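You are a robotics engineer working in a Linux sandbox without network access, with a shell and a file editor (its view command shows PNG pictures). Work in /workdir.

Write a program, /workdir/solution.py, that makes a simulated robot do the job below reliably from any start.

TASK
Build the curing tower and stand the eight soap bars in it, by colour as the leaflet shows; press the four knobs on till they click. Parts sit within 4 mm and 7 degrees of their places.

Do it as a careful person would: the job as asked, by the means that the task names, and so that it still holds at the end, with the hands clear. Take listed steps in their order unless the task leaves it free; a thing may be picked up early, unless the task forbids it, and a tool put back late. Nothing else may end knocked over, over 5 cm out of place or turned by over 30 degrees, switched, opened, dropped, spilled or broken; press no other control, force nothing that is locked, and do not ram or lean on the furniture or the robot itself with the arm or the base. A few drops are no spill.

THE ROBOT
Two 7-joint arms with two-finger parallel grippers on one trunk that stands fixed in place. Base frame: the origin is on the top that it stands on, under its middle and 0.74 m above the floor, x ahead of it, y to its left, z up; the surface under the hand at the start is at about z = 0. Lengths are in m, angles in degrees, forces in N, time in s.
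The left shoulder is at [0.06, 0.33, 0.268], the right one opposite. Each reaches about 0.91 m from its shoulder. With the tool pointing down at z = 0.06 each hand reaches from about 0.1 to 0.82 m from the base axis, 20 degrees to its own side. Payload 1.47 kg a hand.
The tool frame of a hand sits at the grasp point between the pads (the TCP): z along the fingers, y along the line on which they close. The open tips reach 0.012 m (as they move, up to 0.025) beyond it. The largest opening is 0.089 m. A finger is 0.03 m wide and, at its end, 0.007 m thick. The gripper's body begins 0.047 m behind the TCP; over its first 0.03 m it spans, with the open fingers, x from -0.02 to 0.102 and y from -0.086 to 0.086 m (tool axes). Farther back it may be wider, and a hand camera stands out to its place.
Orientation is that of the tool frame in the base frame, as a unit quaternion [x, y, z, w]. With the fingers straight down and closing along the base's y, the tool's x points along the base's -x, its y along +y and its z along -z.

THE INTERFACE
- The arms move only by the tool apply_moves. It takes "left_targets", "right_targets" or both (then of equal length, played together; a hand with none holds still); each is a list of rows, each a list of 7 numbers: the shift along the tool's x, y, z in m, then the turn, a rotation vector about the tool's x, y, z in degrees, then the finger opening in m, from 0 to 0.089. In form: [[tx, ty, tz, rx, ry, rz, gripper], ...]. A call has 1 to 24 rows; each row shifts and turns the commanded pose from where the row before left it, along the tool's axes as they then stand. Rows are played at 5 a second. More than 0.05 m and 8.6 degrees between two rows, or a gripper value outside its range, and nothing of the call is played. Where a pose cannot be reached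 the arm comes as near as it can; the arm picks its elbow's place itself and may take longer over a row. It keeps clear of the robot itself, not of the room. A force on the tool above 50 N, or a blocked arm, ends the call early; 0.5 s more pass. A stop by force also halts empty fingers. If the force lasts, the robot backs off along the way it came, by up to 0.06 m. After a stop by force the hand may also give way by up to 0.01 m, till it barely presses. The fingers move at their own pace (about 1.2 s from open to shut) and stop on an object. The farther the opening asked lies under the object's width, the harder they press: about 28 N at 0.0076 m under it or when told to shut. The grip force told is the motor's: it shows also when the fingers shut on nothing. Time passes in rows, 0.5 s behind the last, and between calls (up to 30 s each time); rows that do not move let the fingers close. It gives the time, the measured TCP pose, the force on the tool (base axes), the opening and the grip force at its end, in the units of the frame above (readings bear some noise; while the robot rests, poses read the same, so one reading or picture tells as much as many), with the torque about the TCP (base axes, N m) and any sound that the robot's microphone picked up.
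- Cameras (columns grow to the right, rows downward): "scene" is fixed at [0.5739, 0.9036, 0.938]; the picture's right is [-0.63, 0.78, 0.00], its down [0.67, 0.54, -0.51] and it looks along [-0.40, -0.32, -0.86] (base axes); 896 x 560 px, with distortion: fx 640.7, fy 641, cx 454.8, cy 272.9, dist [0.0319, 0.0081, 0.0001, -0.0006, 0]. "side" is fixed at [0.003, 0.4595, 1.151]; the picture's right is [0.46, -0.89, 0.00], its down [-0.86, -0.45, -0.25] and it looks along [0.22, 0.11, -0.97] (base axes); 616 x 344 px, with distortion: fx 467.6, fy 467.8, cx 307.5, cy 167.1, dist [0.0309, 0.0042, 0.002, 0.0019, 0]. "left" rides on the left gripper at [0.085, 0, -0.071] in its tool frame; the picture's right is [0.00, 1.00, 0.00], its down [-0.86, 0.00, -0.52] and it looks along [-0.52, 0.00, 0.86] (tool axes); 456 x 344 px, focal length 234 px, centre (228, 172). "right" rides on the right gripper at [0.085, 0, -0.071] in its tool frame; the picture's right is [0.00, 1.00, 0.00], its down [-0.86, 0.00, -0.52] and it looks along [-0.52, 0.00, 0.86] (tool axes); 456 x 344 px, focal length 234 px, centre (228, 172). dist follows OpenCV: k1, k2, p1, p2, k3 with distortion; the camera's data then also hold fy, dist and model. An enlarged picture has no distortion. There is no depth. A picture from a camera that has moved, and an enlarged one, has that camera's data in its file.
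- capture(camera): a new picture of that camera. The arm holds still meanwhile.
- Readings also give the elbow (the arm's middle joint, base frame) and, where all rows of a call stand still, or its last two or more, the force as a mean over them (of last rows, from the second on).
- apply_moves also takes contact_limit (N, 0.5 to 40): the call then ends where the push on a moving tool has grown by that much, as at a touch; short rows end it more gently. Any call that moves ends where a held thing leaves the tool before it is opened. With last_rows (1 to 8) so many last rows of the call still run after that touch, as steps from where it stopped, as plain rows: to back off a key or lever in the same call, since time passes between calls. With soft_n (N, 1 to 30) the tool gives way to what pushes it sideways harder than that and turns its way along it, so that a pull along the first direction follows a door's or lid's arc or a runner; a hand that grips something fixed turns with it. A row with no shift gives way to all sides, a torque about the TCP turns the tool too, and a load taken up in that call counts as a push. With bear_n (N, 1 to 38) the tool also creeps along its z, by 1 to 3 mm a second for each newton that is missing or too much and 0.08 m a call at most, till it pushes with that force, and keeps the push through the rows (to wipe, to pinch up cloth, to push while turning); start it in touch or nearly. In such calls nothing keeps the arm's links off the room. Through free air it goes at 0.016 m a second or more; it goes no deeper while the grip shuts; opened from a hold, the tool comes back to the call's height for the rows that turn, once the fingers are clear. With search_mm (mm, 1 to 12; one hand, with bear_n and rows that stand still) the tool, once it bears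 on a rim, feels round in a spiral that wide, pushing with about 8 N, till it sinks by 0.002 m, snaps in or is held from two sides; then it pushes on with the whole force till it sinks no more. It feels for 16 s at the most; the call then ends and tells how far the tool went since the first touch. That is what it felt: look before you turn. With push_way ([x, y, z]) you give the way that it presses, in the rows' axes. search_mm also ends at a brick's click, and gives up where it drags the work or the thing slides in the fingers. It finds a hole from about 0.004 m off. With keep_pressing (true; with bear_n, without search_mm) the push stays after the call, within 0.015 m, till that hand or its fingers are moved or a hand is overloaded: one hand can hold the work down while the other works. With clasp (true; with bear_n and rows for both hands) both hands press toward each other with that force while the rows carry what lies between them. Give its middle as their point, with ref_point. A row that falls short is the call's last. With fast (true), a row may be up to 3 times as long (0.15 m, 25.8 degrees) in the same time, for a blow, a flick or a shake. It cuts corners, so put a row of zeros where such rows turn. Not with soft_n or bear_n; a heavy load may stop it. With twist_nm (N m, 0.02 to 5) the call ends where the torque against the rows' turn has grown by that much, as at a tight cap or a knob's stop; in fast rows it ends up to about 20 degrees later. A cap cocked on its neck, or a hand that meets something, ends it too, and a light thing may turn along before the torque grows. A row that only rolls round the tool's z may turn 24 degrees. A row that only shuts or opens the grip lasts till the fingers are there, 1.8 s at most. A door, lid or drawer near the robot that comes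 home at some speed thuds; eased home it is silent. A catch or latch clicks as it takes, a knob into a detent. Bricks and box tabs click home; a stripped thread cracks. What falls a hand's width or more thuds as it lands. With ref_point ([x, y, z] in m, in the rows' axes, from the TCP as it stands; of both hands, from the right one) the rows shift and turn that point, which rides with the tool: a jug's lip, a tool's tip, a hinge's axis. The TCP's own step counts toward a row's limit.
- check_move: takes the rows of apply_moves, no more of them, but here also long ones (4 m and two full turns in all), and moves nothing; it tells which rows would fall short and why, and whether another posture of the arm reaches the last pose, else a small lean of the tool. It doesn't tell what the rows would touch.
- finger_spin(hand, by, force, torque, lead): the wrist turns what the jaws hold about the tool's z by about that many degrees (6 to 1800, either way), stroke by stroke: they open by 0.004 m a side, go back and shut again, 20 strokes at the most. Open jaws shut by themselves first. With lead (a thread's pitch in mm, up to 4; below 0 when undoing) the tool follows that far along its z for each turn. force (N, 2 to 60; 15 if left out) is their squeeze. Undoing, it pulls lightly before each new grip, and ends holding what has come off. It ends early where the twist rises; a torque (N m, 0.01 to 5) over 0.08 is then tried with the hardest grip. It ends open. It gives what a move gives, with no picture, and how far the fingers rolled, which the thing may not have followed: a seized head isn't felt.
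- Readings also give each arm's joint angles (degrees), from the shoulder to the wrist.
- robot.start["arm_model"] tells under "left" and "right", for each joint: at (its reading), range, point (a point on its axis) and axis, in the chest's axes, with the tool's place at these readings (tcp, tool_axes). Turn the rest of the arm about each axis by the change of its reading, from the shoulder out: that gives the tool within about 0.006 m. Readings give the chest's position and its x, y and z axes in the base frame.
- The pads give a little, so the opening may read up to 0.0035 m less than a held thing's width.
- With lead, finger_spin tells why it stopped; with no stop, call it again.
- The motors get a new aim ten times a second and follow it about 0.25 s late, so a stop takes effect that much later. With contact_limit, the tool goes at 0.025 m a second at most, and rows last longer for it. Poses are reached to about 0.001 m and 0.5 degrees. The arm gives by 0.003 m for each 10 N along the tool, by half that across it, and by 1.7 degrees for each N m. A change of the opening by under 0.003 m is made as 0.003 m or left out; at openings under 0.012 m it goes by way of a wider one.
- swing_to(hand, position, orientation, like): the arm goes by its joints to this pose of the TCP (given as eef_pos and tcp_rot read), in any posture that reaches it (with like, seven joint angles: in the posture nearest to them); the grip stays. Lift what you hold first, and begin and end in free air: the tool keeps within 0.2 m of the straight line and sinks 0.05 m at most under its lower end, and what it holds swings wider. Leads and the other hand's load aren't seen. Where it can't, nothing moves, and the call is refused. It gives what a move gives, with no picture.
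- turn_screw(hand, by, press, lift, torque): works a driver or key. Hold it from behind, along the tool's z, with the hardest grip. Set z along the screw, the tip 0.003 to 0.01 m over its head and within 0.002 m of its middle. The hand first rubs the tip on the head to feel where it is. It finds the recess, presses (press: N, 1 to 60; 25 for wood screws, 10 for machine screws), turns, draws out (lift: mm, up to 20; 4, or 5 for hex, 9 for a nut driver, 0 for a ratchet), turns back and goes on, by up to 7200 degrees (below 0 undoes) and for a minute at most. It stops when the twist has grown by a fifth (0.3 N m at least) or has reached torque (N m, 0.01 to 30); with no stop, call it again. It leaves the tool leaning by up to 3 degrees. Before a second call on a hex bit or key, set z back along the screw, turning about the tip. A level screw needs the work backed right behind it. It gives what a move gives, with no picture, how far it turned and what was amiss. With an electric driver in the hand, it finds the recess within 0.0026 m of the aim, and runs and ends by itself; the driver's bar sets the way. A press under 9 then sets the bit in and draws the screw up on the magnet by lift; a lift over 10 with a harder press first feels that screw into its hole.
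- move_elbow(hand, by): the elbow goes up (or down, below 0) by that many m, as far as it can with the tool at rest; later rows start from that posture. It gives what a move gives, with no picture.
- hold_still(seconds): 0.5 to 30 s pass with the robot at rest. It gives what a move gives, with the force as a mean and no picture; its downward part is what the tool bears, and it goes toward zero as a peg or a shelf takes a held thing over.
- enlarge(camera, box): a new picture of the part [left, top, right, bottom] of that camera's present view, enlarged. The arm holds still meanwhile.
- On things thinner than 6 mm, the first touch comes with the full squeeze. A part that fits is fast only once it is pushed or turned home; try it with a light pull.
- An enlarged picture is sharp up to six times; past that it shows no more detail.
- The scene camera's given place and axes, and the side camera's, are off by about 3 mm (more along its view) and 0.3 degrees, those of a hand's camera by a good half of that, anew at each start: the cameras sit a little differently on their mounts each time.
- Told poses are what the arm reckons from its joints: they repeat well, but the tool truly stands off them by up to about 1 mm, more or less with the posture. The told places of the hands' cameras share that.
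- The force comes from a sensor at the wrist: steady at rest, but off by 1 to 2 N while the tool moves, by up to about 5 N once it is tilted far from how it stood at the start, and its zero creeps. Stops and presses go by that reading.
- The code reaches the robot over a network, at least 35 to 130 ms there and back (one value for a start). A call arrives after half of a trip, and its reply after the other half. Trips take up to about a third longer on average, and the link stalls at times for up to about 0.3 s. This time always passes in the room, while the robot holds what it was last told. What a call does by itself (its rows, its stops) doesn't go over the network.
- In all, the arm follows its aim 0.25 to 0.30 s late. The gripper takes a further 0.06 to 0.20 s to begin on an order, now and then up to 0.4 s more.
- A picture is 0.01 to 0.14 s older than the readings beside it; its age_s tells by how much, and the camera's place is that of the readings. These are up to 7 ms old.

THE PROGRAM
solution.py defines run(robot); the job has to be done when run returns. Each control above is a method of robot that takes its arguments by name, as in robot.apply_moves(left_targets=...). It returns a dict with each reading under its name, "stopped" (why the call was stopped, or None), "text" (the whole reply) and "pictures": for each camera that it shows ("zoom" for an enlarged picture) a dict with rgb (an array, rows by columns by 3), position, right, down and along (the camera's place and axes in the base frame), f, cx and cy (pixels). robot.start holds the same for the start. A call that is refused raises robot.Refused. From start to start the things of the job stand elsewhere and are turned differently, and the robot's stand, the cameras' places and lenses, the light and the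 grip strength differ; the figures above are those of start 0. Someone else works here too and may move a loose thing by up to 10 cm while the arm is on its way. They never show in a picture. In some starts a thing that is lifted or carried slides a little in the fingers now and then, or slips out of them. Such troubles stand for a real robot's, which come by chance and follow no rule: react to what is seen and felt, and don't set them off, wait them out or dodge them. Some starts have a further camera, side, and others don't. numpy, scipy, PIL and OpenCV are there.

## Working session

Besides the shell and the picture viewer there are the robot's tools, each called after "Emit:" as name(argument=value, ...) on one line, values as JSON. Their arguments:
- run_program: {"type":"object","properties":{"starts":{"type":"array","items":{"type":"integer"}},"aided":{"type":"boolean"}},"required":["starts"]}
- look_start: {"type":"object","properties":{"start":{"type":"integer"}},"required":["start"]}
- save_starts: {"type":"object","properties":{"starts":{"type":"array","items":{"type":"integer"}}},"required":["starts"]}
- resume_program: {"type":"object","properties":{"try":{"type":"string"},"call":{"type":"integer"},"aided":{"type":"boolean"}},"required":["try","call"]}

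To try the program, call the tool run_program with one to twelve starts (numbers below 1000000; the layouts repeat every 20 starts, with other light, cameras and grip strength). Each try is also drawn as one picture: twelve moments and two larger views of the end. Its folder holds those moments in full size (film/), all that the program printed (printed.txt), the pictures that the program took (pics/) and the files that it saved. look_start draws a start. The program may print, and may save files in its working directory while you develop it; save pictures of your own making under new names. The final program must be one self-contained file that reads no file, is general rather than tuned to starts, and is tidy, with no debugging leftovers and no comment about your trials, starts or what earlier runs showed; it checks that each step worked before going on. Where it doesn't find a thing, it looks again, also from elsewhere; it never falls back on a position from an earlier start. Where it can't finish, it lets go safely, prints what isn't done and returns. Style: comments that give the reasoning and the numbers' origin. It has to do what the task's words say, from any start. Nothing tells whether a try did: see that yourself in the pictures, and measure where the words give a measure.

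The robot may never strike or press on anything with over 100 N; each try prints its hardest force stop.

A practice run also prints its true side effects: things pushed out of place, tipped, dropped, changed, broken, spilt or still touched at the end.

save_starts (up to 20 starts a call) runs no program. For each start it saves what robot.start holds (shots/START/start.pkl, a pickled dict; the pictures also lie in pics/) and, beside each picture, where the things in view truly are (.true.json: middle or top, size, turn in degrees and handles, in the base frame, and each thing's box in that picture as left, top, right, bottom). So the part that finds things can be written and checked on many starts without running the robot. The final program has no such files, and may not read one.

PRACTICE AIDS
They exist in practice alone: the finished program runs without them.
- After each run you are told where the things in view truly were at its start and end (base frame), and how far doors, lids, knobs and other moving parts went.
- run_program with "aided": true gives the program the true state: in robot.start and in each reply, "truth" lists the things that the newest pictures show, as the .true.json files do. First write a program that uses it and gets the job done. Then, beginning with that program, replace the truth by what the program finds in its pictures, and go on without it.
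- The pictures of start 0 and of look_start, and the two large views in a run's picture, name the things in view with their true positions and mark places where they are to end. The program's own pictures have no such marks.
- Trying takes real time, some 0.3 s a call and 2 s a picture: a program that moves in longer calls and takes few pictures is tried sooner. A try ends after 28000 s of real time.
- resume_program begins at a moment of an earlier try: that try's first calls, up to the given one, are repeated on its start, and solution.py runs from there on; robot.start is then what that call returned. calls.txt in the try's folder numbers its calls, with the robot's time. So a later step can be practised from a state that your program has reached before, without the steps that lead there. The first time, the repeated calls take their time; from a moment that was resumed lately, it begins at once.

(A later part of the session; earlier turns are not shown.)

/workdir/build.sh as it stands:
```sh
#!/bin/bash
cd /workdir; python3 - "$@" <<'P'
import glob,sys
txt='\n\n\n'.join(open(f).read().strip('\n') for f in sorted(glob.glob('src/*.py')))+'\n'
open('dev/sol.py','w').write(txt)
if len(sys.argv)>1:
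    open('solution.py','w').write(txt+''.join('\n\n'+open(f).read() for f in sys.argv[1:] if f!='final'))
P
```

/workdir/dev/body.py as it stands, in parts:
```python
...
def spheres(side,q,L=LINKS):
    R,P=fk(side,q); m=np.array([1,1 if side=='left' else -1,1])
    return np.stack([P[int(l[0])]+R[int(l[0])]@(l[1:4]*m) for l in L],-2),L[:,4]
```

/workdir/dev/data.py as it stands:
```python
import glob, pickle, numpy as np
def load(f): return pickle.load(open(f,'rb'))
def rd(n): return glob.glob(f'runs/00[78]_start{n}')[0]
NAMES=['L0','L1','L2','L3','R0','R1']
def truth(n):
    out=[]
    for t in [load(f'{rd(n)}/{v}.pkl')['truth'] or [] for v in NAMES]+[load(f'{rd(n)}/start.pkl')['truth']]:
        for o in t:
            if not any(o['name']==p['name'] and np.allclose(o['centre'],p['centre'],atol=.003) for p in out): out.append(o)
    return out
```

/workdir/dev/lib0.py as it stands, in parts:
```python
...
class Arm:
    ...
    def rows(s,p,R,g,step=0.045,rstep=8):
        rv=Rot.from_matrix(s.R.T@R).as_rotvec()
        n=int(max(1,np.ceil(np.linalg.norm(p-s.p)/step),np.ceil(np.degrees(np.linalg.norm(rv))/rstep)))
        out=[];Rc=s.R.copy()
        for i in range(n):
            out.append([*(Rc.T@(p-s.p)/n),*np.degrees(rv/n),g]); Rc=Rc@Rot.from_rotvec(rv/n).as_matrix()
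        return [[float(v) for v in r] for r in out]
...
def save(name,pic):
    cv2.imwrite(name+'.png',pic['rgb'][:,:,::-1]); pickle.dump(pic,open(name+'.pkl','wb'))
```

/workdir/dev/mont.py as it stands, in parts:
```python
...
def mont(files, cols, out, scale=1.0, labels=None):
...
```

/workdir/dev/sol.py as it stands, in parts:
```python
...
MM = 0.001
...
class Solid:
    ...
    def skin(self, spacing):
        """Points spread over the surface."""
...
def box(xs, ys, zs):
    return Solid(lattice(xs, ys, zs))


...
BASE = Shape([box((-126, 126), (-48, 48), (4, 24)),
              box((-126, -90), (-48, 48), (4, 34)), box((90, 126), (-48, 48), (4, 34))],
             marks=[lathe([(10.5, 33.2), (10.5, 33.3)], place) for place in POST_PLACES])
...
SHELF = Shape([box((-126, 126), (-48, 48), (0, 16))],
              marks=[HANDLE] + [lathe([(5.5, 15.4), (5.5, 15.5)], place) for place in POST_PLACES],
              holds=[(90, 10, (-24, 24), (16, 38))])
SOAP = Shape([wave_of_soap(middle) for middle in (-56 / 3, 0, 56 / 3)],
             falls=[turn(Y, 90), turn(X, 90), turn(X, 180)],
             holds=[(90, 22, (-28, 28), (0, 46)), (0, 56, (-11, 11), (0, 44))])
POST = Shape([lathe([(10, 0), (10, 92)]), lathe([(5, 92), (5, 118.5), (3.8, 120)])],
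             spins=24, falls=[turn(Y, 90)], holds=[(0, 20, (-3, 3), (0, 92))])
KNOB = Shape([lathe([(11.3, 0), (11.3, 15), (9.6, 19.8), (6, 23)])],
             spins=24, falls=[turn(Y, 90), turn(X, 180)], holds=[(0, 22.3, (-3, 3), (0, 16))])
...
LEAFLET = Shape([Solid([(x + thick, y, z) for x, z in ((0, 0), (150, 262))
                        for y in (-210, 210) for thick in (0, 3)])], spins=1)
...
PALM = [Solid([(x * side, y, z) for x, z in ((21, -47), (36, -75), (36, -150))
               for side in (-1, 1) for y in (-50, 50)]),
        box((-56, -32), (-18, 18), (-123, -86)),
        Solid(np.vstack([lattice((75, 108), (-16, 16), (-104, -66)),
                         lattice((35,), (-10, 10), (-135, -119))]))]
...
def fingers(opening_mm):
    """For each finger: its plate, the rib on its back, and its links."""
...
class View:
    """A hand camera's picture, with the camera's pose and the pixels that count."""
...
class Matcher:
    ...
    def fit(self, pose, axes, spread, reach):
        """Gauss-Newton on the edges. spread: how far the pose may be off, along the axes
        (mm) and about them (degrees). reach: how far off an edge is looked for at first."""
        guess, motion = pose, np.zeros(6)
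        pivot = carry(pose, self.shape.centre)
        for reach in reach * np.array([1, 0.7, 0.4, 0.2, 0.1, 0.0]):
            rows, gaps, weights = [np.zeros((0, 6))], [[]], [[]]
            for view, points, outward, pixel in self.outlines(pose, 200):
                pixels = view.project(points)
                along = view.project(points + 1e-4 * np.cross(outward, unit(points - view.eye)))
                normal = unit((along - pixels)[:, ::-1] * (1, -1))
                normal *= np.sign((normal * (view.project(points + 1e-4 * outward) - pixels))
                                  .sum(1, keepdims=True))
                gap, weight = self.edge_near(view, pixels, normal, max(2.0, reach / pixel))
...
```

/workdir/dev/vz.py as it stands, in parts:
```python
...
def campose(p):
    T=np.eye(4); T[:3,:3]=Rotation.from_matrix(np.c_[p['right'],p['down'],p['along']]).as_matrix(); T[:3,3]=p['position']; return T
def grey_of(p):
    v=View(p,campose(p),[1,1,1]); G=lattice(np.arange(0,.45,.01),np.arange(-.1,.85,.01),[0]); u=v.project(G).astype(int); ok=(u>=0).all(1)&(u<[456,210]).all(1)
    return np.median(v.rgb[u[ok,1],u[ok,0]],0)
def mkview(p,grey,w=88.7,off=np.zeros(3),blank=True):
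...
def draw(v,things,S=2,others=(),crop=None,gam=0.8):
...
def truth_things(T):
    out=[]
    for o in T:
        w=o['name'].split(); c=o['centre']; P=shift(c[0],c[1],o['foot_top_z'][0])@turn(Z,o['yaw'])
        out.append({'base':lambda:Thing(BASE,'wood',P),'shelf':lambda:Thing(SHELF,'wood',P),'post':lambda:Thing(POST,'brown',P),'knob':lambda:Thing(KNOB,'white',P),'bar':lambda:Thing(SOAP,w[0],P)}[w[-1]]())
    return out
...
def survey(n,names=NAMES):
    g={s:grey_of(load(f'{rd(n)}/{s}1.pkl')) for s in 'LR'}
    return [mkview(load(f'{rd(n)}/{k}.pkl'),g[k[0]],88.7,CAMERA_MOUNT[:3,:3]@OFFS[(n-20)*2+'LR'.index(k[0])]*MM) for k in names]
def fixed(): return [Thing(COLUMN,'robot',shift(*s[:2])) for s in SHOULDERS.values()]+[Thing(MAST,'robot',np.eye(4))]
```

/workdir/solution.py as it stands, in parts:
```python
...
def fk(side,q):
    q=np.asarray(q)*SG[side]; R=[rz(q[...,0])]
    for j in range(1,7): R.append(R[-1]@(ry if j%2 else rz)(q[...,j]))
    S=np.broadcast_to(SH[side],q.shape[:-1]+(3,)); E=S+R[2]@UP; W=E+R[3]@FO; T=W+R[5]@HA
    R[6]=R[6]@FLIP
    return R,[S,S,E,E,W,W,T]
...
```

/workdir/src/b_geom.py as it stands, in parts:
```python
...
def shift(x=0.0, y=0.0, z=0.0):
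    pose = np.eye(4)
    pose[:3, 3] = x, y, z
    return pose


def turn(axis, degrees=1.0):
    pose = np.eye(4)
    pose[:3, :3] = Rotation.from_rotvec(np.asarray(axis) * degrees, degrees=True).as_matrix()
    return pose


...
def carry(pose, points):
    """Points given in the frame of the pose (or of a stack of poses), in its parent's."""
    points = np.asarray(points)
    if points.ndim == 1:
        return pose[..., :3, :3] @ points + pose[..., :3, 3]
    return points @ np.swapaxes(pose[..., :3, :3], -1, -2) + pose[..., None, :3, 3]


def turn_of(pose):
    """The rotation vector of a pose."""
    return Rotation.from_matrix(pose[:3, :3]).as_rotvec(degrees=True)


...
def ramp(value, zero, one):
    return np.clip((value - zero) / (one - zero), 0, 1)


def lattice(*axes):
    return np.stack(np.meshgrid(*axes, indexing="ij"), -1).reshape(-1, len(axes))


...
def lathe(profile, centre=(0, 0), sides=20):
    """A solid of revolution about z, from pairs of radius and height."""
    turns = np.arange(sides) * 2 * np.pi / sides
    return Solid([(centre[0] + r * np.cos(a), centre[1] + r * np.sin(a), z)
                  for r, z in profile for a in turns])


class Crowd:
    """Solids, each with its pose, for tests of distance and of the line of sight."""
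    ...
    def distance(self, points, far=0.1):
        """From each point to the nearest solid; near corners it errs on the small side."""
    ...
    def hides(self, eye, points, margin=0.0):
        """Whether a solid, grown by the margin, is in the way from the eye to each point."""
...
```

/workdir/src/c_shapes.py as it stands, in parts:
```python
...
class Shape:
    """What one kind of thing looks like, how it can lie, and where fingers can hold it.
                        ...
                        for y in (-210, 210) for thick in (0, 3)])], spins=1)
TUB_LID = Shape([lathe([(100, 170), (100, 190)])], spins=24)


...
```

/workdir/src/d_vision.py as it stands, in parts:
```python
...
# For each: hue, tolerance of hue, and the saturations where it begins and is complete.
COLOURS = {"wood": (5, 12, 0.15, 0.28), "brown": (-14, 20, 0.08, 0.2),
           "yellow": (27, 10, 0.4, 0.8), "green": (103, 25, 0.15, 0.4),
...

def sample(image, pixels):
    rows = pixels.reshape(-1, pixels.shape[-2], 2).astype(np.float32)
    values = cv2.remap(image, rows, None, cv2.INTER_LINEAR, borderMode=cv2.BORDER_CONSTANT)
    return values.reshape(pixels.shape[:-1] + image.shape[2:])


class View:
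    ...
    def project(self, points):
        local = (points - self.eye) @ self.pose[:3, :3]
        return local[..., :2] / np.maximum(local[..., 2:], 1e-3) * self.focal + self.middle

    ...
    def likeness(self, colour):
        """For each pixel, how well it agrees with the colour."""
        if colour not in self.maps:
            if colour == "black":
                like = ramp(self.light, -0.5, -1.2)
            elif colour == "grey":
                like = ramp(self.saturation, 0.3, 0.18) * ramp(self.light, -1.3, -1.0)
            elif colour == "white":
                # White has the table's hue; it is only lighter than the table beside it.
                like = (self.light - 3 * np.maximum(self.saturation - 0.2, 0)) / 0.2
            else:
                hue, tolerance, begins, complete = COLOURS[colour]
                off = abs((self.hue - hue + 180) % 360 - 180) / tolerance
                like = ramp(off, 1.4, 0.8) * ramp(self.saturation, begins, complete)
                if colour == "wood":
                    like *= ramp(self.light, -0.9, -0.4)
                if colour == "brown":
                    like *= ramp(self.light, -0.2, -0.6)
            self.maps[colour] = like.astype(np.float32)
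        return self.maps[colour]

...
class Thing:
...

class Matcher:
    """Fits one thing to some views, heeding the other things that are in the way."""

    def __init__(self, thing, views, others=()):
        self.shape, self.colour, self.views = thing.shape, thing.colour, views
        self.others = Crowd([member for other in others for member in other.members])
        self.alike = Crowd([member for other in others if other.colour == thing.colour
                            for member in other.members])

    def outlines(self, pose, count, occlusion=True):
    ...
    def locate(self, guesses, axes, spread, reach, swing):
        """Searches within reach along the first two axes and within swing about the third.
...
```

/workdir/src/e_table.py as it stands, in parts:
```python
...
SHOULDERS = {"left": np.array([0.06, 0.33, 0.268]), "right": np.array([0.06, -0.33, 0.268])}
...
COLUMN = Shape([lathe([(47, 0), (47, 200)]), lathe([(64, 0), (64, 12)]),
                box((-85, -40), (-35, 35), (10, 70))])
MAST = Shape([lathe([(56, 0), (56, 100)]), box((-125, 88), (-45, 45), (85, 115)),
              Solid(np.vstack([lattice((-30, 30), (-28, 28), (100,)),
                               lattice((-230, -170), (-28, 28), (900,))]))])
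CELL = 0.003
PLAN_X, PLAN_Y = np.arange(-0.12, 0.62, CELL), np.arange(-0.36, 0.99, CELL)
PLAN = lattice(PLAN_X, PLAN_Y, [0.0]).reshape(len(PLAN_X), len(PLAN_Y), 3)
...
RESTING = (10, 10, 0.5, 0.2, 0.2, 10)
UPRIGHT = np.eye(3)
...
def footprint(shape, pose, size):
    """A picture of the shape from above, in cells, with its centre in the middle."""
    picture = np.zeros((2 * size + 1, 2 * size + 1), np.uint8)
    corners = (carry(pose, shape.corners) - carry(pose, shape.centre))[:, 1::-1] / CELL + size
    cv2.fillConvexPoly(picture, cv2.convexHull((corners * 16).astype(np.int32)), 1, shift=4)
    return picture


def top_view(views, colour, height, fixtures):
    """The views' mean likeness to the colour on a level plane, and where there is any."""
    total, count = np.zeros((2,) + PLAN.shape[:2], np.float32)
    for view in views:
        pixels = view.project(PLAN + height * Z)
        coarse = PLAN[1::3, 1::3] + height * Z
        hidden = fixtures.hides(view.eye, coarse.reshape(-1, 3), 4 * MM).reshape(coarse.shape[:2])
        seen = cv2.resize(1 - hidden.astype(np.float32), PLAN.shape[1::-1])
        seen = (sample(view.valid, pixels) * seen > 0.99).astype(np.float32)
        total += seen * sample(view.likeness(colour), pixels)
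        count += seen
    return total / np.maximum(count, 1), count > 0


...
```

```bash
cd /workdir; python3 - <<'E'
s=open('src/d_vision.py').read()
a=s.index('COLOURS = {'); b=s.index('def sample')
s=s[:a]+'''COLOURS = {"wood": (4, 12, 0.15, 0.25), "brown": (-13, 24, 0.08, 0.17),
           "yellow": (22, 10, 0.2, 0.55), "green": (90, 32, 0.09, 0.2),
           "purple": (-114, 27, 0.14, 0.25), "pink": (-57, 26, 0.16, 0.26)}


'''+s[b:]
s=s.replace('ramp(self.light, -0.9, -0.4)','ramp(self.light, -0.7, -0.35)').replace('ramp(self.light, -0.2, -0.6)','ramp(self.light, -0.25, -0.5)')
s=s.replace('like = ramp(self.saturation, 0.3, 0.18) * ramp(self.light, -1.3, -1.0)','like = ramp(self.saturation, 0.26, 0.16) * ramp(self.light, -1.2, -0.9)')
open('src/d_vision.py','w').write(s)
s=open('src/c_shapes.py').read()
s=s.replace('TUB_LID = Shape([lathe([(100, 170), (100, 190)])], spins=24)\n','')
open('src/c_shapes.py','w').write(s)
s=open('src/e_table.py').read()
a=s.index('def top_view')
s=s[:a]+'''def disc(radius):
    return cv2.getStructuringElement(cv2.MORPH_ELLIPSE, (2 * round(radius / CELL) + 1,) * 2)


def top_view(views, colour, heights, in_the_way):
    """The views' mean likeness to the colour on level planes, and where there is any."""
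    total, count = np.zeros((2,) + PLAN.shape[:2], np.float32)
    for view in views:
        coarse = PLAN[1::3, 1::3] + np.mean(heights) * Z
        hidden = in_the_way.hides(view.eye, coarse.reshape(-1, 3), 3 * MM)
        shown = cv2.resize(np.float32(~hidden.reshape(coarse.shape[:2])), PLAN.shape[1::-1])
        for height in heights:
            pixels = view.project(PLAN + height * Z)
            seen = sample(view.valid, pixels) * shown > 0.99
            total += seen * np.clip(sample(view.likeness(colour), pixels), -2, 3)
            count += seen
    return total / np.maximum(count, 1), count > 0


def mean_under(window, values, seen):
    """The mean of what is seen in a sliding window; less where little of it is seen."""
    window, seen = np.float32(window / window.sum()), np.float32(seen)
    return cv2.filter2D(values * seen, -1, window) / np.maximum(cv2.filter2D(seen, -1, window), 0.7)


def likely_places(thing, rest, views, in_the_way, region):
    """Poses at which a patch of the thing's colour has about its footprint, best first."""
    shape = thing.shape
    heights = carry(rest, shape.corners)[:, 2]
    like, seen = top_view(views, thing.colour, np.linspace(heights.min(), heights.max(), 5)[1:4],
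                          in_the_way)
    size = int(shape.radius / CELL) + 5
    upright = abs(rest[2, 2]) > 0.99
    yaws = np.arange(0, 1 if upright and shape.round else 180 if upright else 360,
                     np.degrees(0.012 / shape.radius))
    fits = []
    for yaw in yaws:
        inside = footprint(shape, turn(Z, yaw) @ rest, size)
        around = cv2.dilate(inside, disc(0.012)) - inside
        fits.append(mean_under(inside, like, seen) - mean_under(around, like, seen))
    best, yaw_index = np.max(fits, 0) * region, np.argmax(fits, 0)
    if thing.colour == "white":
        # White stands out against any colour; only a white patch on grey can be a knob.
        best *= ramp(mean_under(disc(0.02), *top_view(views, "grey", [0.012], in_the_way)), 0.6, 0.9)
    peaks = np.argwhere((best > 0.2) & (best == cv2.dilate(best, disc(0.012))))
    return [(best[i, j], shift(*PLAN[i, j]) @ turn(Z, yaws[yaw_index[i, j]]) @ rest)
            for i, j in sorted(peaks, key=lambda peak: -best[tuple(peak)])]
'''
s=s.replace('np.arange(-0.12, 0.62, CELL), np.arange(-0.36, 0.99, CELL)','np.arange(-0.1, 0.56, CELL), np.arange(-0.28, 0.95, CELL)')
open('src/e_table.py','w').write(s)
E
./build.sh; cat > dev/t6.py <<'E'
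exec(open('dev/vz.py').read())
ims=[]
for n in map(int,sys.argv[1:]):
    V=survey(n); C=Crowd([m for o in fixed() for m in o.members])
    g,seen=top_view(V,'grey',[0],C); gr,_=top_view(V,'green',[0],C)
    im=np.dstack([g*255,g*255,g*255]); im[~seen]=(255,0,0); im[gr>.3]=(0,200,0)
    ims+=[im.astype(np.uint8)[::-1,::-1].copy()]
mont(ims,4,'dev/o.png',1,sys.argv[1:])
E
python3 dev/t6.py $(seq 20 39)
```

```text
(no output)
```

View /workdir/dev/o.png

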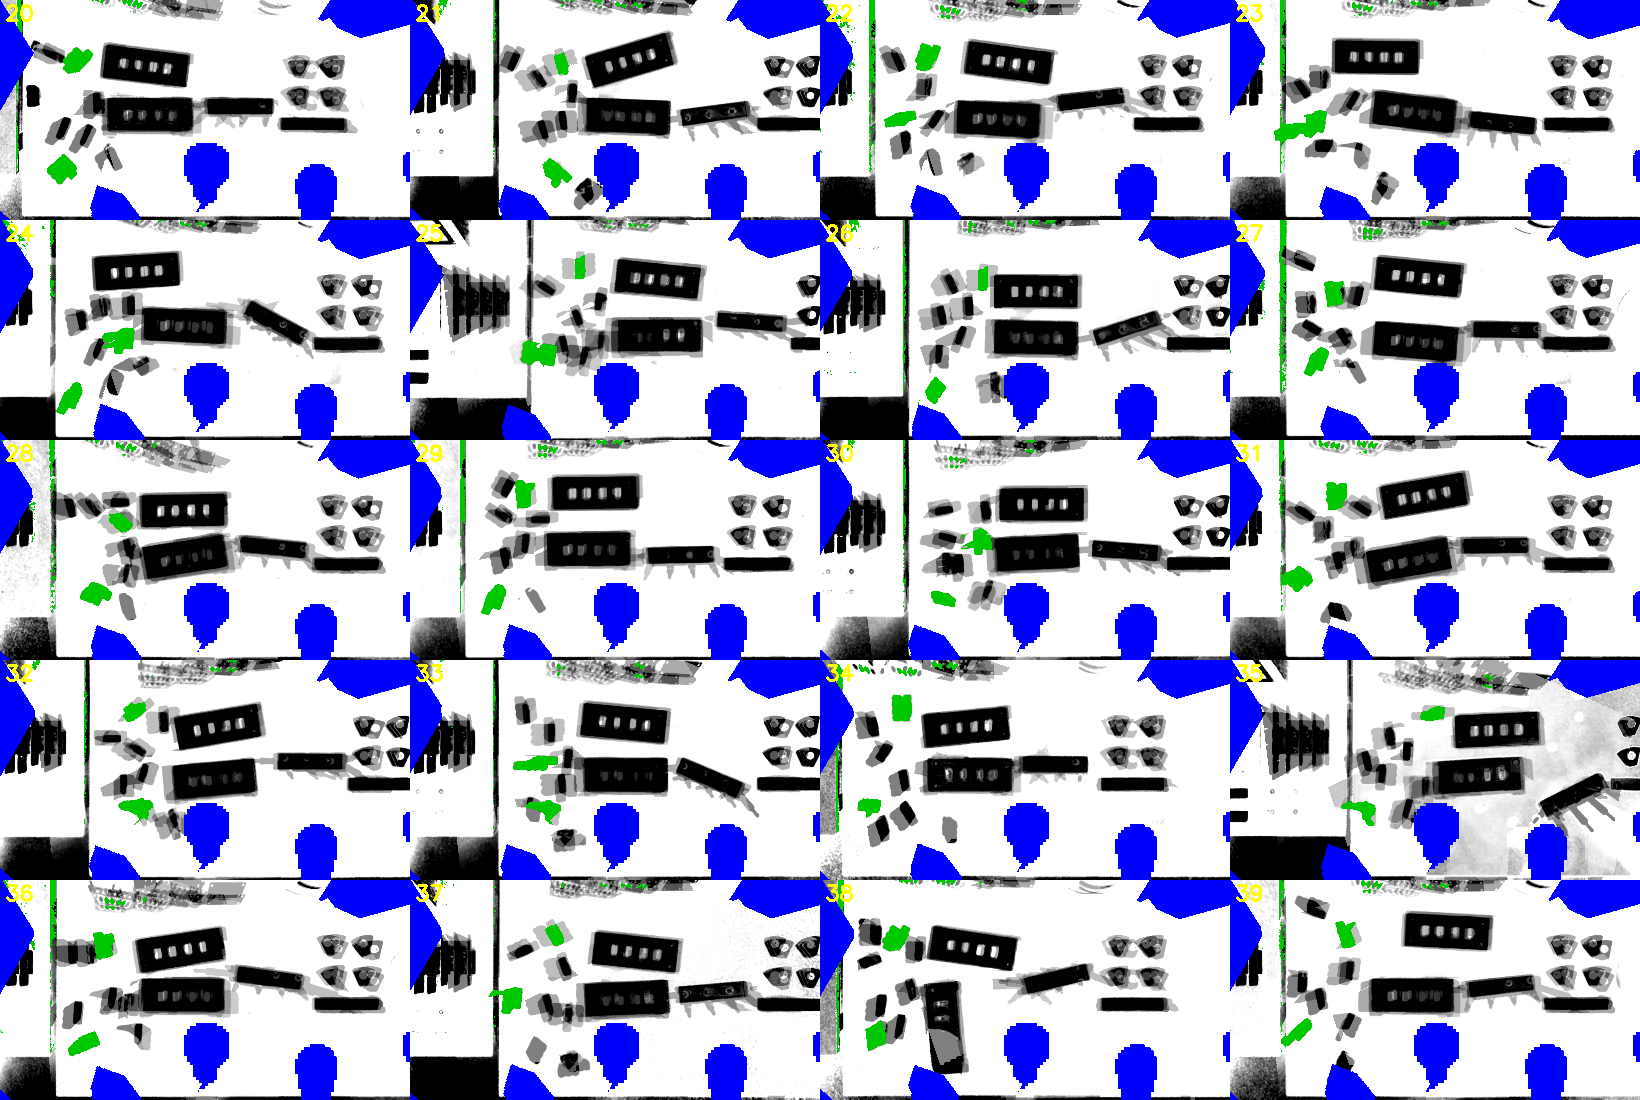

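```bash
cd /workdir; cat >> src/e_table.py <<'E'


class Table:
    """What is known of the work place: the parts, and all that the arms must keep off."""

    def __init__(self):
        self.fixtures = [Thing(COLUMN, "white", shift(*s[:2])) for s in SHOULDERS.values()]
        self.fixtures.append(Thing(MAST, "black", np.eye(4)))
        self.parts, self.mistaken = [], []
        self.top = PLAN[..., 0] > -0.08
        self.to_clutter = np.ones(PLAN.shape[:2], np.float32)
        # Until the table has been seen, the arms stay above all that may stand on it.
        self.no_go = [box((-100, 700), (-900, 1000), (0, 140)),
                      box((430, 700), (-900, 1000), (0, 275))]

    def others(self, *left_out):
        return [thing for thing in self.fixtures + self.parts if thing not in left_out]

    def find_leaflet(self, views):
        """The leaflet stands at the far side; the tub and another leaflet are right of it."""
        leaflet = Thing(LEAFLET, "white")
        matcher = Matcher(leaflet, views, self.fixtures)
        leaflet.pose, score = max((matcher.locate([shift(0.5, y)], UPRIGHT, RESTING, 0.1, 35)
                                   for y in (0.2, 0.35, 0.5, 0.65)), key=lambda found: found[1])
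        if score > 0.55:
            self.fixtures.append(leaflet)
            right_end = carry(leaflet.pose, -0.21 * Y)[1] / MM
            self.no_go = [box((480, 700), (-900, right_end), (0, 200)),
                          box((490, 700), (-900, right_end - 150), (0, 275))]
        return score > 0.55

    def find_edge(self, views):
        """The table ends on the left at the first line that is nowhere grey."""
        grey, seen = top_view(views, "grey", [0.0], crowd_of(self.fixtures))
        gaps = (PLAN_Y > 0.5) & (np.percentile(np.where(seen, grey, 0), 90, axis=0) < 0.75)
        self.top &= PLAN_Y < PLAN_Y[gaps].min(initial=1.0)

    def find_clutter(self, views):
        """Clutter is what is neither a part nor bare table."""
        grey, seen = top_view(views, "grey", [0.0], crowd_of(self.others()))
        clutter = cv2.morphologyEx(np.uint8(seen & self.top & (grey < 0.45)), cv2.MORPH_OPEN,
                                   disc(CELL))
        self.to_clutter = cv2.distanceTransform(1 - clutter, cv2.DIST_L2, 5) * CELL

    def find(self, shape, colour, views, rests, most):
        """Takes up the likeliest things of this kind that are not known yet."""
        thing, known = Thing(shape, colour), crowd_of(self.others())
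        free = self.top & (known.distance(PLAN + 0.012 * Z) > 0.006)
        guesses = sorted((guess for rest in rests
                          for guess in likely_places(thing, rest, views, known, free)),
                         key=lambda guess: -guess[0])[:most + 3 * len(rests)]
        matcher, taken = Matcher(thing, views, self.others()), []
        found = [matcher.locate([pose], UPRIGHT, RESTING, 0.012, 10) for _, pose in guesses]
        for pose, score in sorted(found, key=lambda entry: -entry[1]):
            thing = Thing(shape, colour, pose); thing.score=score
            room = crowd_of(self.others() + self.mistaken).distance(thing.centre)
            if score > 0.0 and room > 0.006 and len(taken) < most:
                self.parts.append(thing)
                taken.append(thing)
        return taken
E
python3 - <<'E'
s=open('/workdir/src/d_vision.py').read()
s=s.replace('''class Matcher:''','''def crowd_of(things):
    return Crowd([member for thing in things for member in thing.members])


class Matcher:''')
s=s.replace('''        self.others = Crowd([member for other in others for member in other.members])
        self.alike = Crowd([member for other in others if other.colour == thing.colour
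                            for member in other.members])
''','''        self.others = crowd_of(others)
        self.alike = crowd_of(other for other in others if other.colour == thing.colour)
''')
open('/workdir/src/d_vision.py','w').write(s)
s=open('/workdir/dev/vz.py').read()
s=s.replace("G=lattice(np.arange(0,.45,.01),np.arange(-.1,.85,.01),[0])","G=lattice(np.arange(-.05,.45,.01),np.arange(-.1,.55,.01),[0])").replace("(u<[456,210]).all(1)","(u<[456,210]).all(1)")
s=s.replace("    return np.median(v.rgb[u[ok,1],u[ok,0]],0)","""    px=v.rgb[u[ok,1],u[ok,0]]; g=np.median(px,0)
    for tol in(.2,.1,.1):
        r=np.log(px/g+.01); g=np.median(px[(np.ptp(r,axis=1)<tol)&(abs(r.mean(1))<.5)],0)
    return g""")
open('/workdir/dev/vz.py','w').write(s)
E
./build.sh; cat > dev/t5.py <<'E'
exec(open('dev/vz.py').read())
import time,pickle
for n in map(int,sys.argv[1:]):
    V=survey(n); T=truth_things(truth(n)); t0=time.time(); W=Table(); W.find_leaflet(V); W.find_edge(V)
    line=f'{n} e{PLAN_Y[W.top.any(0)].max():.2f} '
    for nm,sh,c,cnt,z in [('S',SHELF,'wood',1,0),('B',BASE,'wood',1,0),('post',POST,'brown',4,.006)]+[(c[:2],SOAP,c,2,0) for c in('purple','green','pink','yellow')]+[('knob',KNOB,'white',4,0)]:
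        C=W.find(sh,c,V,[shift(z=z)],cnt+(1 if sh in(SOAP,POST) else 2*(sh is KNOB)))
        line+=f'|{nm} '
        for t in C:
            p=t.pose; d=min([norm(o.pose[:2,3]-p[:2,3]) for o in T if o.shape is sh and o.colour==c]+[1])*1000
            line+=f'{t.score*100:.0f}'+(' ' if d<3 else f'[{d:.0f}] ' if d<9 else f'x({p[0,3]:.2f},{p[1,3]:.2f}) ' if t.score>.25 else 'x ')
        for t in C[cnt:]: W.parts.remove(t)
    W.find_clutter(V); np.save(f'/tmp/cl{n}.npy',W.to_clutter)
    print(line,f'{time.time()-t0:.0f}s')
E
export OMP_NUM_THREADS=1; (python3 dev/t5.py $(seq 20 29) > /tmp/a & python3 dev/t5.py $(seq 30 39) > /tmp/b; wait; cat /tmp/a /tmp/b)
```

```text
20 e0.88 |S 78 |B 61 |post 68 67 64 61 26x(0.19,0.09) |pu 77 60 |gr 97 93 |pi 92 82 40x(0.37,0.06) |ye 91 79 |knob 84 79x(0.18,0.23) 76x(0.30,0.31) 68 64x(0.48,-0.01) 56x(0.21,-0.14)  22s
21 e0.68 |S 83 |B 74 |post 70 68 68 66 31x(0.19,-0.27) |pu 82 66 |gr 91 70 |pi 92 86 47x(0.35,-0.14) |ye 87 79 |knob 79 79 74x(0.08,0.10) 71x(0.40,0.02) 53x(-0.07,-0.25) 41x(0.22,-0.09)  19s
22 e0.78 |S 82 |B 62 |post 71 70 66 66 17x |pu 76 59 |gr 95 94 18x |pi 94 72 41x(0.35,-0.04) |ye 93 73 |knob 77 75x(0.36,0.22) 74x(0.13,0.02) 69 58x(0.20,-0.26) 52x(0.23,-0.23)  19s
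23 e0.78 |S 78 |B 60 |post 69 65 65 63 20x |pu 70 56 |gr 86 73 |pi 87 81 45x(0.35,-0.04) |ye 88 67 28x(0.16,0.78) |knob 80x(0.28,0.13) 77x(0.38,0.19) 75 75 56x(0.34,-0.25) 50x(0.19,-0.29)  19s
24 e0.78 |S 80 |B 66 |post 69 68 67 66 18x |pu 69 55 |gr 92 82 |pi 92 82 43x(0.36,-0.03) |ye 87 78 |knob 76x(0.42,0.23) 72x(0.14,0.05) 69 68 56x(0.20,-0.26) 55x(0.23,-0.23)  19s
25 e0.58 |S 67[3] |B 49 |post 64[4] 57 54 45 24x |pu 68 57 |gr 81[4] 61[3] |pi 79[4] 71[4] 37x(0.35,-0.24) |ye 71[3] 70[3] |knob 73 69x(0.37,-0.03) 69 63x(0.13,0.21) 48x(0.20,0.57) 46x(0.13,0.57)  20s
26 e0.68 |S 84 |B 68 |post 75 74 71 70 30x(0.19,-0.27) |pu 90 83 |gr 89 79 |pi 96 89 50x(0.36,-0.13) |ye 94 90 |knob 78 73x(0.35,0.09) 72x(0.06,0.21) 68 53x(-0.06,-0.25) 40x(0.22,-0.09)  20s
27 e0.78 |S 84 |B 66 |post 68 64 60 56 25x |pu 86 64 |gr 97 87 16x |pi 97 91 44x(0.36,-0.05) |ye 94 82 |knob 76 74x(0.14,0.07) 71x(0.15,0.18) 69 61x(0.19,-0.27) 53x(0.24,-0.23)  19s
28 e0.78 |S 72 |B 57 |post 66 62 55 55 18x |pu 77 55 |gr 90 81 |pi 81 77[3] 41x(0.35,-0.03) |ye 76 59 |knob 79 77x(0.14,0.11) 69x(0.09,0.22) 56x(0.19,-0.27) 52x(0.24,-0.22) 52x(0.27,-0.22)  20s
29 e0.78 |S 77 |B 62 |post 69 68 60 56 18x |pu 79 57 |gr 92 91 |pi 93 77 41x(0.35,-0.04) |ye 85 73 |knob 80x(0.29,0.17) 75 75x(0.28,0.23) 66 62x(0.34,-0.25) 59x(0.19,-0.27)  21s
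30 e0.68 |S 74 |B 72 |post 69 66 62 59 19x |pu 79 75 |gr 76 63 |pi 80 66 48x(0.35,-0.13) |ye 83 72 |knob 85x(0.38,0.06) 84x(0.41,0.01) 72 70 34x(-0.06,-0.07) 33x(0.12,0.67)  23s
31 e0.79 |S 77 |B 63 |post 71 69 66 65 15x |pu 76 62 |gr 88 84 |pi 86 81 42x(0.36,-0.05) |ye 81 78 |knob 77 77x(0.37,0.11) 73 58x(0.19,-0.26) 50x(0.24,-0.23) 48x(0.27,-0.22)  18s
32 e0.68 |S 81 |B 73 |post 70 61 59 53 21x |pu 77 67 |gr 92 77 |pi 93 81 47x(0.35,-0.13) |ye 86 82 |knob 81 76x(0.10,0.05) 72x(0.09,0.12) 70 43x(0.15,0.54) 41x(-0.07,-0.25)  19s
33 e0.68 |S 76 |B 72 |post 81 80 76 74 31x(0.19,-0.27) |pu 82 56 |gr 86 41x(0.13,0.55) |pi 92 77 50x(0.35,-0.13) |ye 89 74 |knob 87 79x(0.35,0.15) 73 68 46x(0.07,0.49) 44x(-0.01,0.66)  20s
34 e0.88 |S 75 |B 56 |post 73 70 62 56 33x(0.19,0.09) |pu 82 47 |gr 97 90 18x |pi 85 75 46x(0.36,0.07) |ye 91 87 |knob 82 73 72x(0.13,0.20) 67x(0.48,-0.01) 63x(0.07,0.42) 54x(0.21,-0.15)  19s
35 e0.59 |S 81 |B 69 |post 72 63 60 58 26x(0.18,-0.27) |pu 82 72 |gr 92 41x(0.12,0.56) |pi 90 85 55x(0.35,-0.24) |ye 91 87 |knob 75x(0.38,-0.10) 72 68 68x(0.08,0.09) 53x(-0.07,-0.23) 43x(-0.07,0.34)  20s
36 e0.78 |S 81 |B 61 |post 71 64 62 59 17x |pu 80 63 |gr 95 92 |pi 92 87 46x(0.36,-0.04) |ye 87 43x(0.11,0.55) |knob 79x(0.36,0.16) 73 71 69x(0.02,0.13) 56x(0.35,-0.27) 55x(0.23,-0.23)  20s
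37 e0.68 |S 80 |B 66 |post 69 68 65 65 31x(0.18,-0.27) |pu 74 66 |gr 89 86 |pi 88 48x(0.35,-0.14) 25x |ye 84 81 |knob 82x(0.34,0.04) 80 75 72x(0.08,0.24) 57x(-0.07,-0.25) 45x(-0.03,0.66)  20s
38 e0.88 |S 79 |B 67 |post 63 56 53 47 30x(0.19,0.09) |pu 92 83 |gr 90 72 4x |pi 97 91 42x(0.35,0.05) |ye 94 89 |knob 89x(0.41,0.32) 68 68x(0.06,0.44) 68 66x(0.48,-0.01) 55x(0.48,-0.03)  19s
39 e0.78 |S 81 |B 66 |post 70 69 67 67 14x |pu 87 61 |gr 92 89 |pi 94 91 42x(0.35,-0.04) |ye 86 82 |knob 74 70x(0.17,0.24) 70x(0.12,0.18) 64 52x(0.24,-0.23) 50x(0.19,-0.28)  20s
```

```bash
cd /workdir
cat > src/f_body.py <<'E'
# ---------------------------------------------------------------- the arms' geometry
# From the arm model in robot.start: the joints turn about z and y by turns, and the left
# arm's readings mirror the right one's. Shoulder to elbow, elbow to wrist, wrist to TCP:
UPPER_ARM, FOREARM, HAND = np.array([[0.0525, 0, 0.293], [-0.0775, 0, 0.3425], [-0.076, 0, 0.247]])
MIRROR = {"left": np.array([-1, 1, -1, 1, -1, 1, -1]), "right": np.ones(7)}
LOWEST, HIGHEST = np.array([[-175, -116, -175, -3, -175, -95, -175],
                            [175, 118, 175, 181, 175, 178, 175]])
HALF_TURN = np.diag([-1.0, -1, 1])
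# Balls that fill the left arm as pictures show it: link, place in its frame, radius (mm).
BALLS = np.array([
    [0, 0, 0, -75, 48], [0, 0, 0, 0, 52], [1, 0, -70, 0, 52], [1, 0, -75, 60, 48],
    [1, 0, -60, 120, 50], [1, 0, 0, 125, 50], [1, 0, 0, 175, 48], [2, -40, 0, -70, 48],
    [2, 0, 0, 0, 52], [3, 0, 70, 0, 52], [3, -35, 65, 50, 48], [3, -70, 40, 85, 46],
    [3, -78, 0, 100, 46], [3, -78, 0, 160, 44], [4, 0, 10, -140, 40], [4, 0, 50, -95, 36],
    [4, 0, 65, -45, 36], [4, 0, 60, 0, 40], [5, 0, 0, 0, 46], [5, -40, 0, 0, 42],
    [5, -76, 0, 0, 42], [5, -76, 0, 50, 42], [5, -76, 0, 85, 42]])
LINK_OF_BALL, BALL_RADII = BALLS[:, 0], BALLS[:, 4] * MM


def rotations(axis, radians):
    """Rotation matrices about one axis, for an array of angles."""
    cross, radians = np.cross(np.eye(3), axis), np.asarray(radians)[..., None, None]
    return np.eye(3) + np.sin(radians) * cross + (1 - np.cos(radians)) * (cross @ cross)


def forward(side, joints):
    """The tool's pose and the balls' centres, for one posture or for a stack of them."""
    angles = np.moveaxis(np.radians(joints) * MIRROR[side], -1, 0)
    axes = list(itertools.accumulate(map(rotations, (Z, Y, Z, Y, Z, Y, Z), angles), np.matmul))
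    elbow = SHOULDERS[side] + axes[2] @ UPPER_ARM
    wrist = elbow + axes[3] @ FOREARM
    origins = SHOULDERS[side], SHOULDERS[side], elbow, elbow, wrist, wrist
    tool = np.tile(np.eye(4), elbow.shape[:-1] + (1, 1))
    tool[..., :3, :3], tool[..., :3, 3] = axes[6] @ HALF_TURN, wrist + axes[5] @ HAND
    places = BALLS[:, 1:4] * (MM, -MM * MIRROR[side][0], MM)
    return tool, np.stack([origins[link] + axes[link] @ place
                           for link, place in zip(LINK_OF_BALL, places)], -2)


def postures(side, tool):
    """All postures that give the tool's pose, in closed form for each angle of joint 7."""
    q7 = np.radians(np.arange(-172, 173, 2.0))
    link6 = tool[:3, :3] @ HALF_TURN @ rotations(Z, -q7)
    to_wrist = tool[:3, 3] - link6 @ HAND - SHOULDERS[side]
    with np.errstate(invalid="ignore"):
        q4 = np.arccos(((to_wrist ** 2).sum(1) - UPPER_ARM @ UPPER_ARM - FOREARM @ FOREARM)
                       / (2 * norm(UPPER_ARM) * norm(FOREARM)))
        q4 += np.arctan2(*UPPER_ARM[::2]) - np.arctan2(*FOREARM[::2])
        # The line from shoulder to wrist, seen from links 4 and 6, fixes joints 5 and 6.
        from4 = UPPER_ARM @ rotations(Y, q4) + FOREARM
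        from6 = np.einsum("nji,nj->ni", link6, to_wrist)
        spread = np.arccos(from4[:, 2] / np.hypot(from6[:, 0], from6[:, 2]))
    found = []
    for wrist_way, way in itertools.product((1, -1), repeat=2):
        q6 = np.arctan2(-from6[:, 0], from6[:, 2]) + wrist_way * spread
        from5 = np.einsum("nij,nj->ni", rotations(Y, q6), from6)
        q5 = np.arctan2(from4[:, 1], from4[:, 0]) - np.arctan2(from5[:, 1], from5[:, 0])
        link3 = link6 @ rotations(Y, -q6) @ rotations(Z, -q5) @ rotations(Y, -q4)
        found.append(np.c_[np.arctan2(way * link3[:, 1, 2], way * link3[:, 0, 2]),
                           way * np.arccos(np.clip(link3[:, 2, 2], -1, 1)),
                           np.arctan2(way * link3[:, 2, 1], -way * link3[:, 2, 0]), q4, q5, q6, q7])
    joints = (np.degrees(np.vstack(found)) * MIRROR[side] + 180) % 360 - 180
    return joints[((joints > LOWEST + 3) & (joints < HIGHEST - 3)).all(1)]


def strain(joints):
    """How awkward a posture is: elbow out of the upright plane, a joint near its end."""
    near_end = ramp(np.minimum(joints - LOWEST, HIGHEST - joints), 20, 0).sum(-1)
    return np.radians(joints) ** 2 @ (0.02, 0.02, 0.6, 0, 0.2, 0, 0.02) + near_end


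@lru_cache(None)
def hand_skin(opening_mm, spacing):
    """Points all over the hand."""
    return np.vstack([solid.skin(spacing) for solid in PALM + fingers(opening_mm)])


def self_clearance(tools, balls, hand):
    """For each posture, how near the wrist and the hand come to the links before them."""
    to_hand = norm(carry(tools, hand)[:, :, None] - balls[:, None, LINK_OF_BALL <= 3], axis=-1)
    low, far = LINK_OF_BALL <= 1, LINK_OF_BALL >= 4
    to_wrist = norm(balls[:, far, None] - balls[:, None, low], axis=-1) - BALL_RADII[far, None]
    return np.minimum((to_hand - BALL_RADII[LINK_OF_BALL <= 3]).min((1, 2)),
                      (to_wrist - BALL_RADII[low]).min((1, 2)))
E
./build.sh; cat > dev/t9.py <<'E'
import sys; sys.path.insert(0,'dev')
from sol import *; import kin, time
np.set_printoptions(precision=3,suppress=True,linewidth=200)
rng=np.random.default_rng(0)
for side in('left','right'):
    q=rng.uniform(LOWEST*.6,HIGHEST*.6); T,B=forward(side,q); R,P=kin.fk(side,np.radians(q)); print(abs(T[:3,:3]-R[6]).max(),abs(T[:3,3]-P[6]).max())
    t=time.time(); J=postures(side,T); print(len(J),time.time()-t,abs(J-q).max(1).min(),abs(forward(side,J)[0]-T).max())
    import body; print(abs(body.spheres(side,np.radians(q))[0]-B[:22]).max())
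print(len(hand_skin(30,.025)),len(hand_skin(30,.008)),len(hand_skin(30,.035)))
E
python3 dev/t9.py; ls runs/003_start0 runs/005_start0 runs/006_start0 | head -40; grep -l check_move runs/*/solution.py
```

```text
5.551115123125783e-17 2.7755575615628914e-17
61 0.0033516883850097656 43.71267014136939 1.942890293094024e-15
0.00045832666795669885
1.1102230246251565e-16 8.326672684688674e-17
125 0.0031075477600097656 0.276355151011515 1.609823385706477e-15
0.0004962914911551541
261 1714 124
runs/003_start0:
calls.txt
film
film.png
pics
printed.txt
solution.py

runs/005_start0:
calls.txt
film
film.png
pics
printed.txt
solution.py

runs/006_start0:
L0.pkl
L1.pkl
L2.pkl
L3.pkl
R0.pkl
R1.pkl
calls.txt
film
film.png
pics
printed.txt
solution.py
runs/003_start0/solution.py
```

```bash
cd /workdir; cat > dev/e2.py <<'E'
import pickle
def run(robot):
    rng=np.random.default_rng(1); d=robot.start; out=[]
    def tool(d,s):
        T=np.eye(4); T[:3,:3]=Rotation.from_quat(d[s+'_tcp_rot']).as_matrix(); T[:3,3]=d[s+'_eef_pos']; return T
    DOWN=turn(Y,180)
    for k in range(420):
        side='left' if k<260 or k>=380 else 'right'
        a=rng.uniform(-180,180) if k<260 else rng.uniform(-120,20); r=rng.uniform(.09,.2)
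        c=SHOULDERS['left'][:2] if k<320 else np.zeros(2)
        if k>=320: a=rng.uniform(-150,150); r=rng.uniform(.07,.16)
        p=np.r_[c+r*np.array([np.cos(np.radians(a)),np.sin(np.radians(a))]),rng.choice([.028,.052,.1,.15])]
        T=shift(*p)@turn(Z,rng.uniform(-180,180))@DOWN@turn(Y,rng.choice([0,0,15,-15,30,-30]))
        D=inv(tool(d,side))@T
        try: t=robot.check_move(**{side+'_targets':[[float(v) for v in [*D[:3,3],*turn_of(D),0.034]]]})['text']
        except robot.Refused as e: t='REFUSED '+str(e)
        out.append((side,T,t))
    pickle.dump((out,d['left_joint angles'],d['right_joint angles']),open('cm.pkl','wb'))
    print(out[0][2],out[1][2])
E
./build.sh dev/e2.py
```

```text
(no output)
```

Emit:
run_program(starts=[0])

```text
start 0: the program ran to its end; ended at 48 s after 420 calls; force stops 0; side effects: none; picture: runs/013_start0/film.png
truly, at the start (base frame, m): tower base middle [0.215, 0.5, 0.017], turned -90.0 degrees; slatted shelf middle [0.359, 0.511, 0.019], turned -97.0 degrees; tower post middle [0.24, 0.306, 0.066], turned -90.0 degrees; tower post middle [0.24, 0.254, 0.066], turned -90.0 degrees; tower post middle [0.24, 0.202, 0.066], turned -90.0 degrees; tower post middle [0.24, 0.15, 0.066], turned -90.0 degrees; purple soap bar middle [0.098, 0.617, 0.024], turned -63.0 degrees; green soap bar middle [0.368, 0.701, 0.024], turned -133.0 degrees; green soap bar middle [0.071, 0.744, 0.024], turned 135.0 degrees; purple soap bar middle [0.39, 0.781, 0.024], turned 155.0 degrees; yellow soap bar middle [0.179, 0.754, 0.024], turned -112.0 degrees; pink soap bar middle [0.268, 0.84, 0.024], turned -87.0 degrees; pink soap bar middle [0.159, 0.687, 0.024], turned -115.0 degrees; yellow soap bar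 middle [0.251, 0.658, 0.024], turned -89.0 degrees; post knob middle [0.09, 0.446, 0.012], turned 23.0 degrees; post knob middle [0.34, 0.319, 0.012], turned -11.0 degrees
truly, at the end (base frame, m): tower base middle [0.215, 0.5, 0.017], turned -90.0 degrees; slatted shelf middle [0.359, 0.511, 0.019], turned -97.0 degrees; tower post middle [0.24, 0.306, 0.066], turned -90.0 degrees; tower post middle [0.24, 0.254, 0.066], turned -90.0 degrees; tower post middle [0.24, 0.202, 0.066], turned -90.0 degrees; tower post middle [0.24, 0.15, 0.066], turned -90.0 degrees; purple soap bar middle [0.098, 0.617, 0.024], turned -63.0 degrees; green soap bar middle [0.368, 0.701, 0.024], turned -133.0 degrees; green soap bar middle [0.071, 0.744, 0.024], turned 135.0 degrees; purple soap bar middle [0.39, 0.781, 0.024], turned 155.0 degrees; yellow soap bar middle [0.179, 0.754, 0.024], turned -112.0 degrees; pink soap bar middle [0.268, 0.84, 0.024], turned -87.0 degrees; pink soap bar middle [0.159, 0.687, 0.024], turned -115.0 degrees; yellow soap bar middle [0.251, 0.658, 0.024], turned -89.0 degrees; post knob middle [0.09, 0.446, 0.012], turned 23.0 degrees; post knob middle [0.34, 0.319, 0.012], turned -11.0 degrees
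left hand would fall short: row 1 (row 1: the arm would meet the robot's body; short by 0.231 m and 70.0 degrees; another posture of the arm reaches the last pose) left hand would fall short: row 1 (row 1: the arm would meet the robot's body; short by 0.325 m and 23.0 degrees; another posture of the arm reaches the last pose)
```

```bash
cd /workdir; cat > dev/t10.py <<'E'
import sys; sys.path.insert(0,'dev')
from sol import *; import pickle,re,collections
from scipy.spatial.distance import cdist
np.set_printoptions(precision=3,suppress=True,linewidth=200)
out,ql,qr=pickle.load(open('runs/013_start0/cm.pkl','rb'))
print(collections.Counter(re.sub(r'[\d.]+','#',t.split(';')[-1]) for _,_,t in out))
W=Table(); cols=crowd_of(W.fixtures[:2]); mast=crowd_of(W.fixtures[2:]); hand=hand_skin(34,.025); rows=[]
for side,T,t in out:
    ok='another posture of the arm reaches' in t or 'in reach' in t
    J=postures(side,T); o='right' if side=='left' else 'left'; ob=forward(o,np.array(qr if o=='right' else ql))[1]
    if not len(J): rows.append((side,ok,-1,-1,-1,-1,0)); continue
    tools,B=forward(side,J); far=LINK_OF_BALL>=3
    s=self_clearance(tools,B,hand); H=carry(T,hand)
    c=np.minimum((cols.distance(B[:,far])-BALL_RADII[far]).min(1),cols.distance(H).min())
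    m=np.minimum((mast.distance(B[:,far],.15)-BALL_RADII[far]).min(1),mast.distance(H).min())
    x=np.minimum((cdist(B.reshape(-1,3),ob)-BALL_RADII).min(1).reshape(len(J),-1).__sub__(BALL_RADII).min(1),(cdist(H,ob)-BALL_RADII).min())
    a=np.min([s,c,m,x],0); i=a.argmax(); rows.append((side,ok,s[i],c[i],m[i],x[i],strain(J[i])))
for name,rr in(('left/col',rows[:260]),('right/leftcol',rows[260:320]),('right/mast',rows[320:380]),('left/mast',rows[380:])):
    print(name)
    for k,nm in enumerate(('self','col','mast','other')):
        sel=[r for r in rr if np.argmin(r[2:6])==k and r[2]>-1]
        print('  ',nm,'ok:',sorted(round(r[2+k]*1000) for r in sel if r[1])[:14],'fail:',sorted(round(r[2+k]*1000) for r in sel if not r[1])[-14:])
    print('   no ik',[r[1] for r in rr if r[2]==-1])
E
python3 dev/t10.py
```

```text
Counter({' another posture of the arm reaches the last pose)': 120, 'every row is in reach': 89, ' no clear posture reaches the last pose from here)': 83, ' it does with the tool turned by [#, -#, #] degrees about the base axes)': 28, ' it does with the tool turned by [#, #, #] degrees about the base axes)': 27, ' it does with the tool turned by [#, #, -#] degrees about the base axes)': 20, ' it does with the tool turned by [-#, #, #] degrees about the base axes)': 19, ' it does with the tool turned by [-#, -#, #] degrees about the base axes)': 16, ' it does with the tool turned by [-#, -#, -#] degrees about the base axes)': 8, ' it does with the tool turned by [#, -#, -#] degrees about the base axes)': 5, ' it does with the tool turned by [-#, #, -#] degrees about the base axes)': 5})
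left/col
   self ok: [10, 12, 12, 12, 15, 15, 17, 20, 22, 23, 27, 28, 29, 34] fail: [8, 9, 9, 10, 10, 11, 12, 13, 13, 13, 14, 17, 18, 25]
   col ok: [10, 16, 16, 23, 23, 24, 25, 26, 27, 27, 29, 29, 30, 31] fail: [18, 19, 22, 23, 25, 27, 27, 28, 28, 29, 31, 34, 36, 42]
   mast ok: [-10, -6, -3, 13, 23, 30, 31, 32, 33, 34, 41, 47] fail: []
   other ok: [] fail: []
   no ik [False, False, False, False, False, False, False, False, False, False, False, False, False, False]
right/leftcol
   self ok: [] fail: []
   col ok: [48, 48, 48, 48] fail: [-33, -24, -23, 0, 21, 21, 23]
   mast ok: [0, 21, 39, 40, 43, 46] fail: []
   other ok: [7, 14, 18, 26, 27, 32, 34, 44] fail: [-14, -13, -9, -6, -6, -4, -3, -2, 1, 8, 14, 15, 20, 35]
   no ik [False, False, False, False, False, False]
right/mast
   self ok: [] fail: [11]
   col ok: [48] fail: []
   mast ok: [-22, -19, -14, -13, -12, -11, -11, -11, -11, -11, -10, -9, -9, -8] fail: [-36, -34, -28, -28, -27, -26, -25, -25, -20, -18, -18, -17, -17, -12]
   other ok: [] fail: []
   no ik []
left/mast
   self ok: [32] fail: []
   col ok: [] fail: []
   mast ok: [-14, -11, -7, -5, -3, -1, 2, 10, 11, 11, 12, 15, 15, 19] fail: [-44, -43, -37, -36, -27, -25, -23, -21, -19, -12, -11, -11, -8, -3]
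   other ok: [3, 18] fail: [-37, -29, -1]
   no ik []
```

```bash
cd /workdir; cat > dev/t11.py <<'E'
exec(open('dev/vz.py').read())
def wire(v,things,S,crop):
    im=draw(v,[],S,gam=.6)
    for t in things:
        for so in t.shape.solids:
            h=cv2.convexHull(((v.project(carry(t.pose,so.corners))+.5)*S).astype(np.int32)); cv2.polylines(im,[h],True,(0,255,255),1)
    return im[crop[1]*S:crop[3]*S,crop[0]*S:crop[2]*S]
V=survey(20); ims=[wire(V[4],fixed(),3,(40,150,260,344)),wire(V[5],fixed(),3,(150,150,370,344))]
import json
for cam,crop,S in(('scene',(200,0,440,210),3),('side',(200,150,520,344),2)):
    p=load(rd(20)+'/start.pkl')['pictures'].get(cam) or load('shots/0/start.pkl')['pictures'][cam]
    v=View(p,campose(p),[1,1,1]); v.raw=p['rgb']; ims.append(wire(v,fixed(),S,crop))
mont(ims,2,'dev/o.png')
E
python3 dev/t11.py
```

```text
(no output)
```

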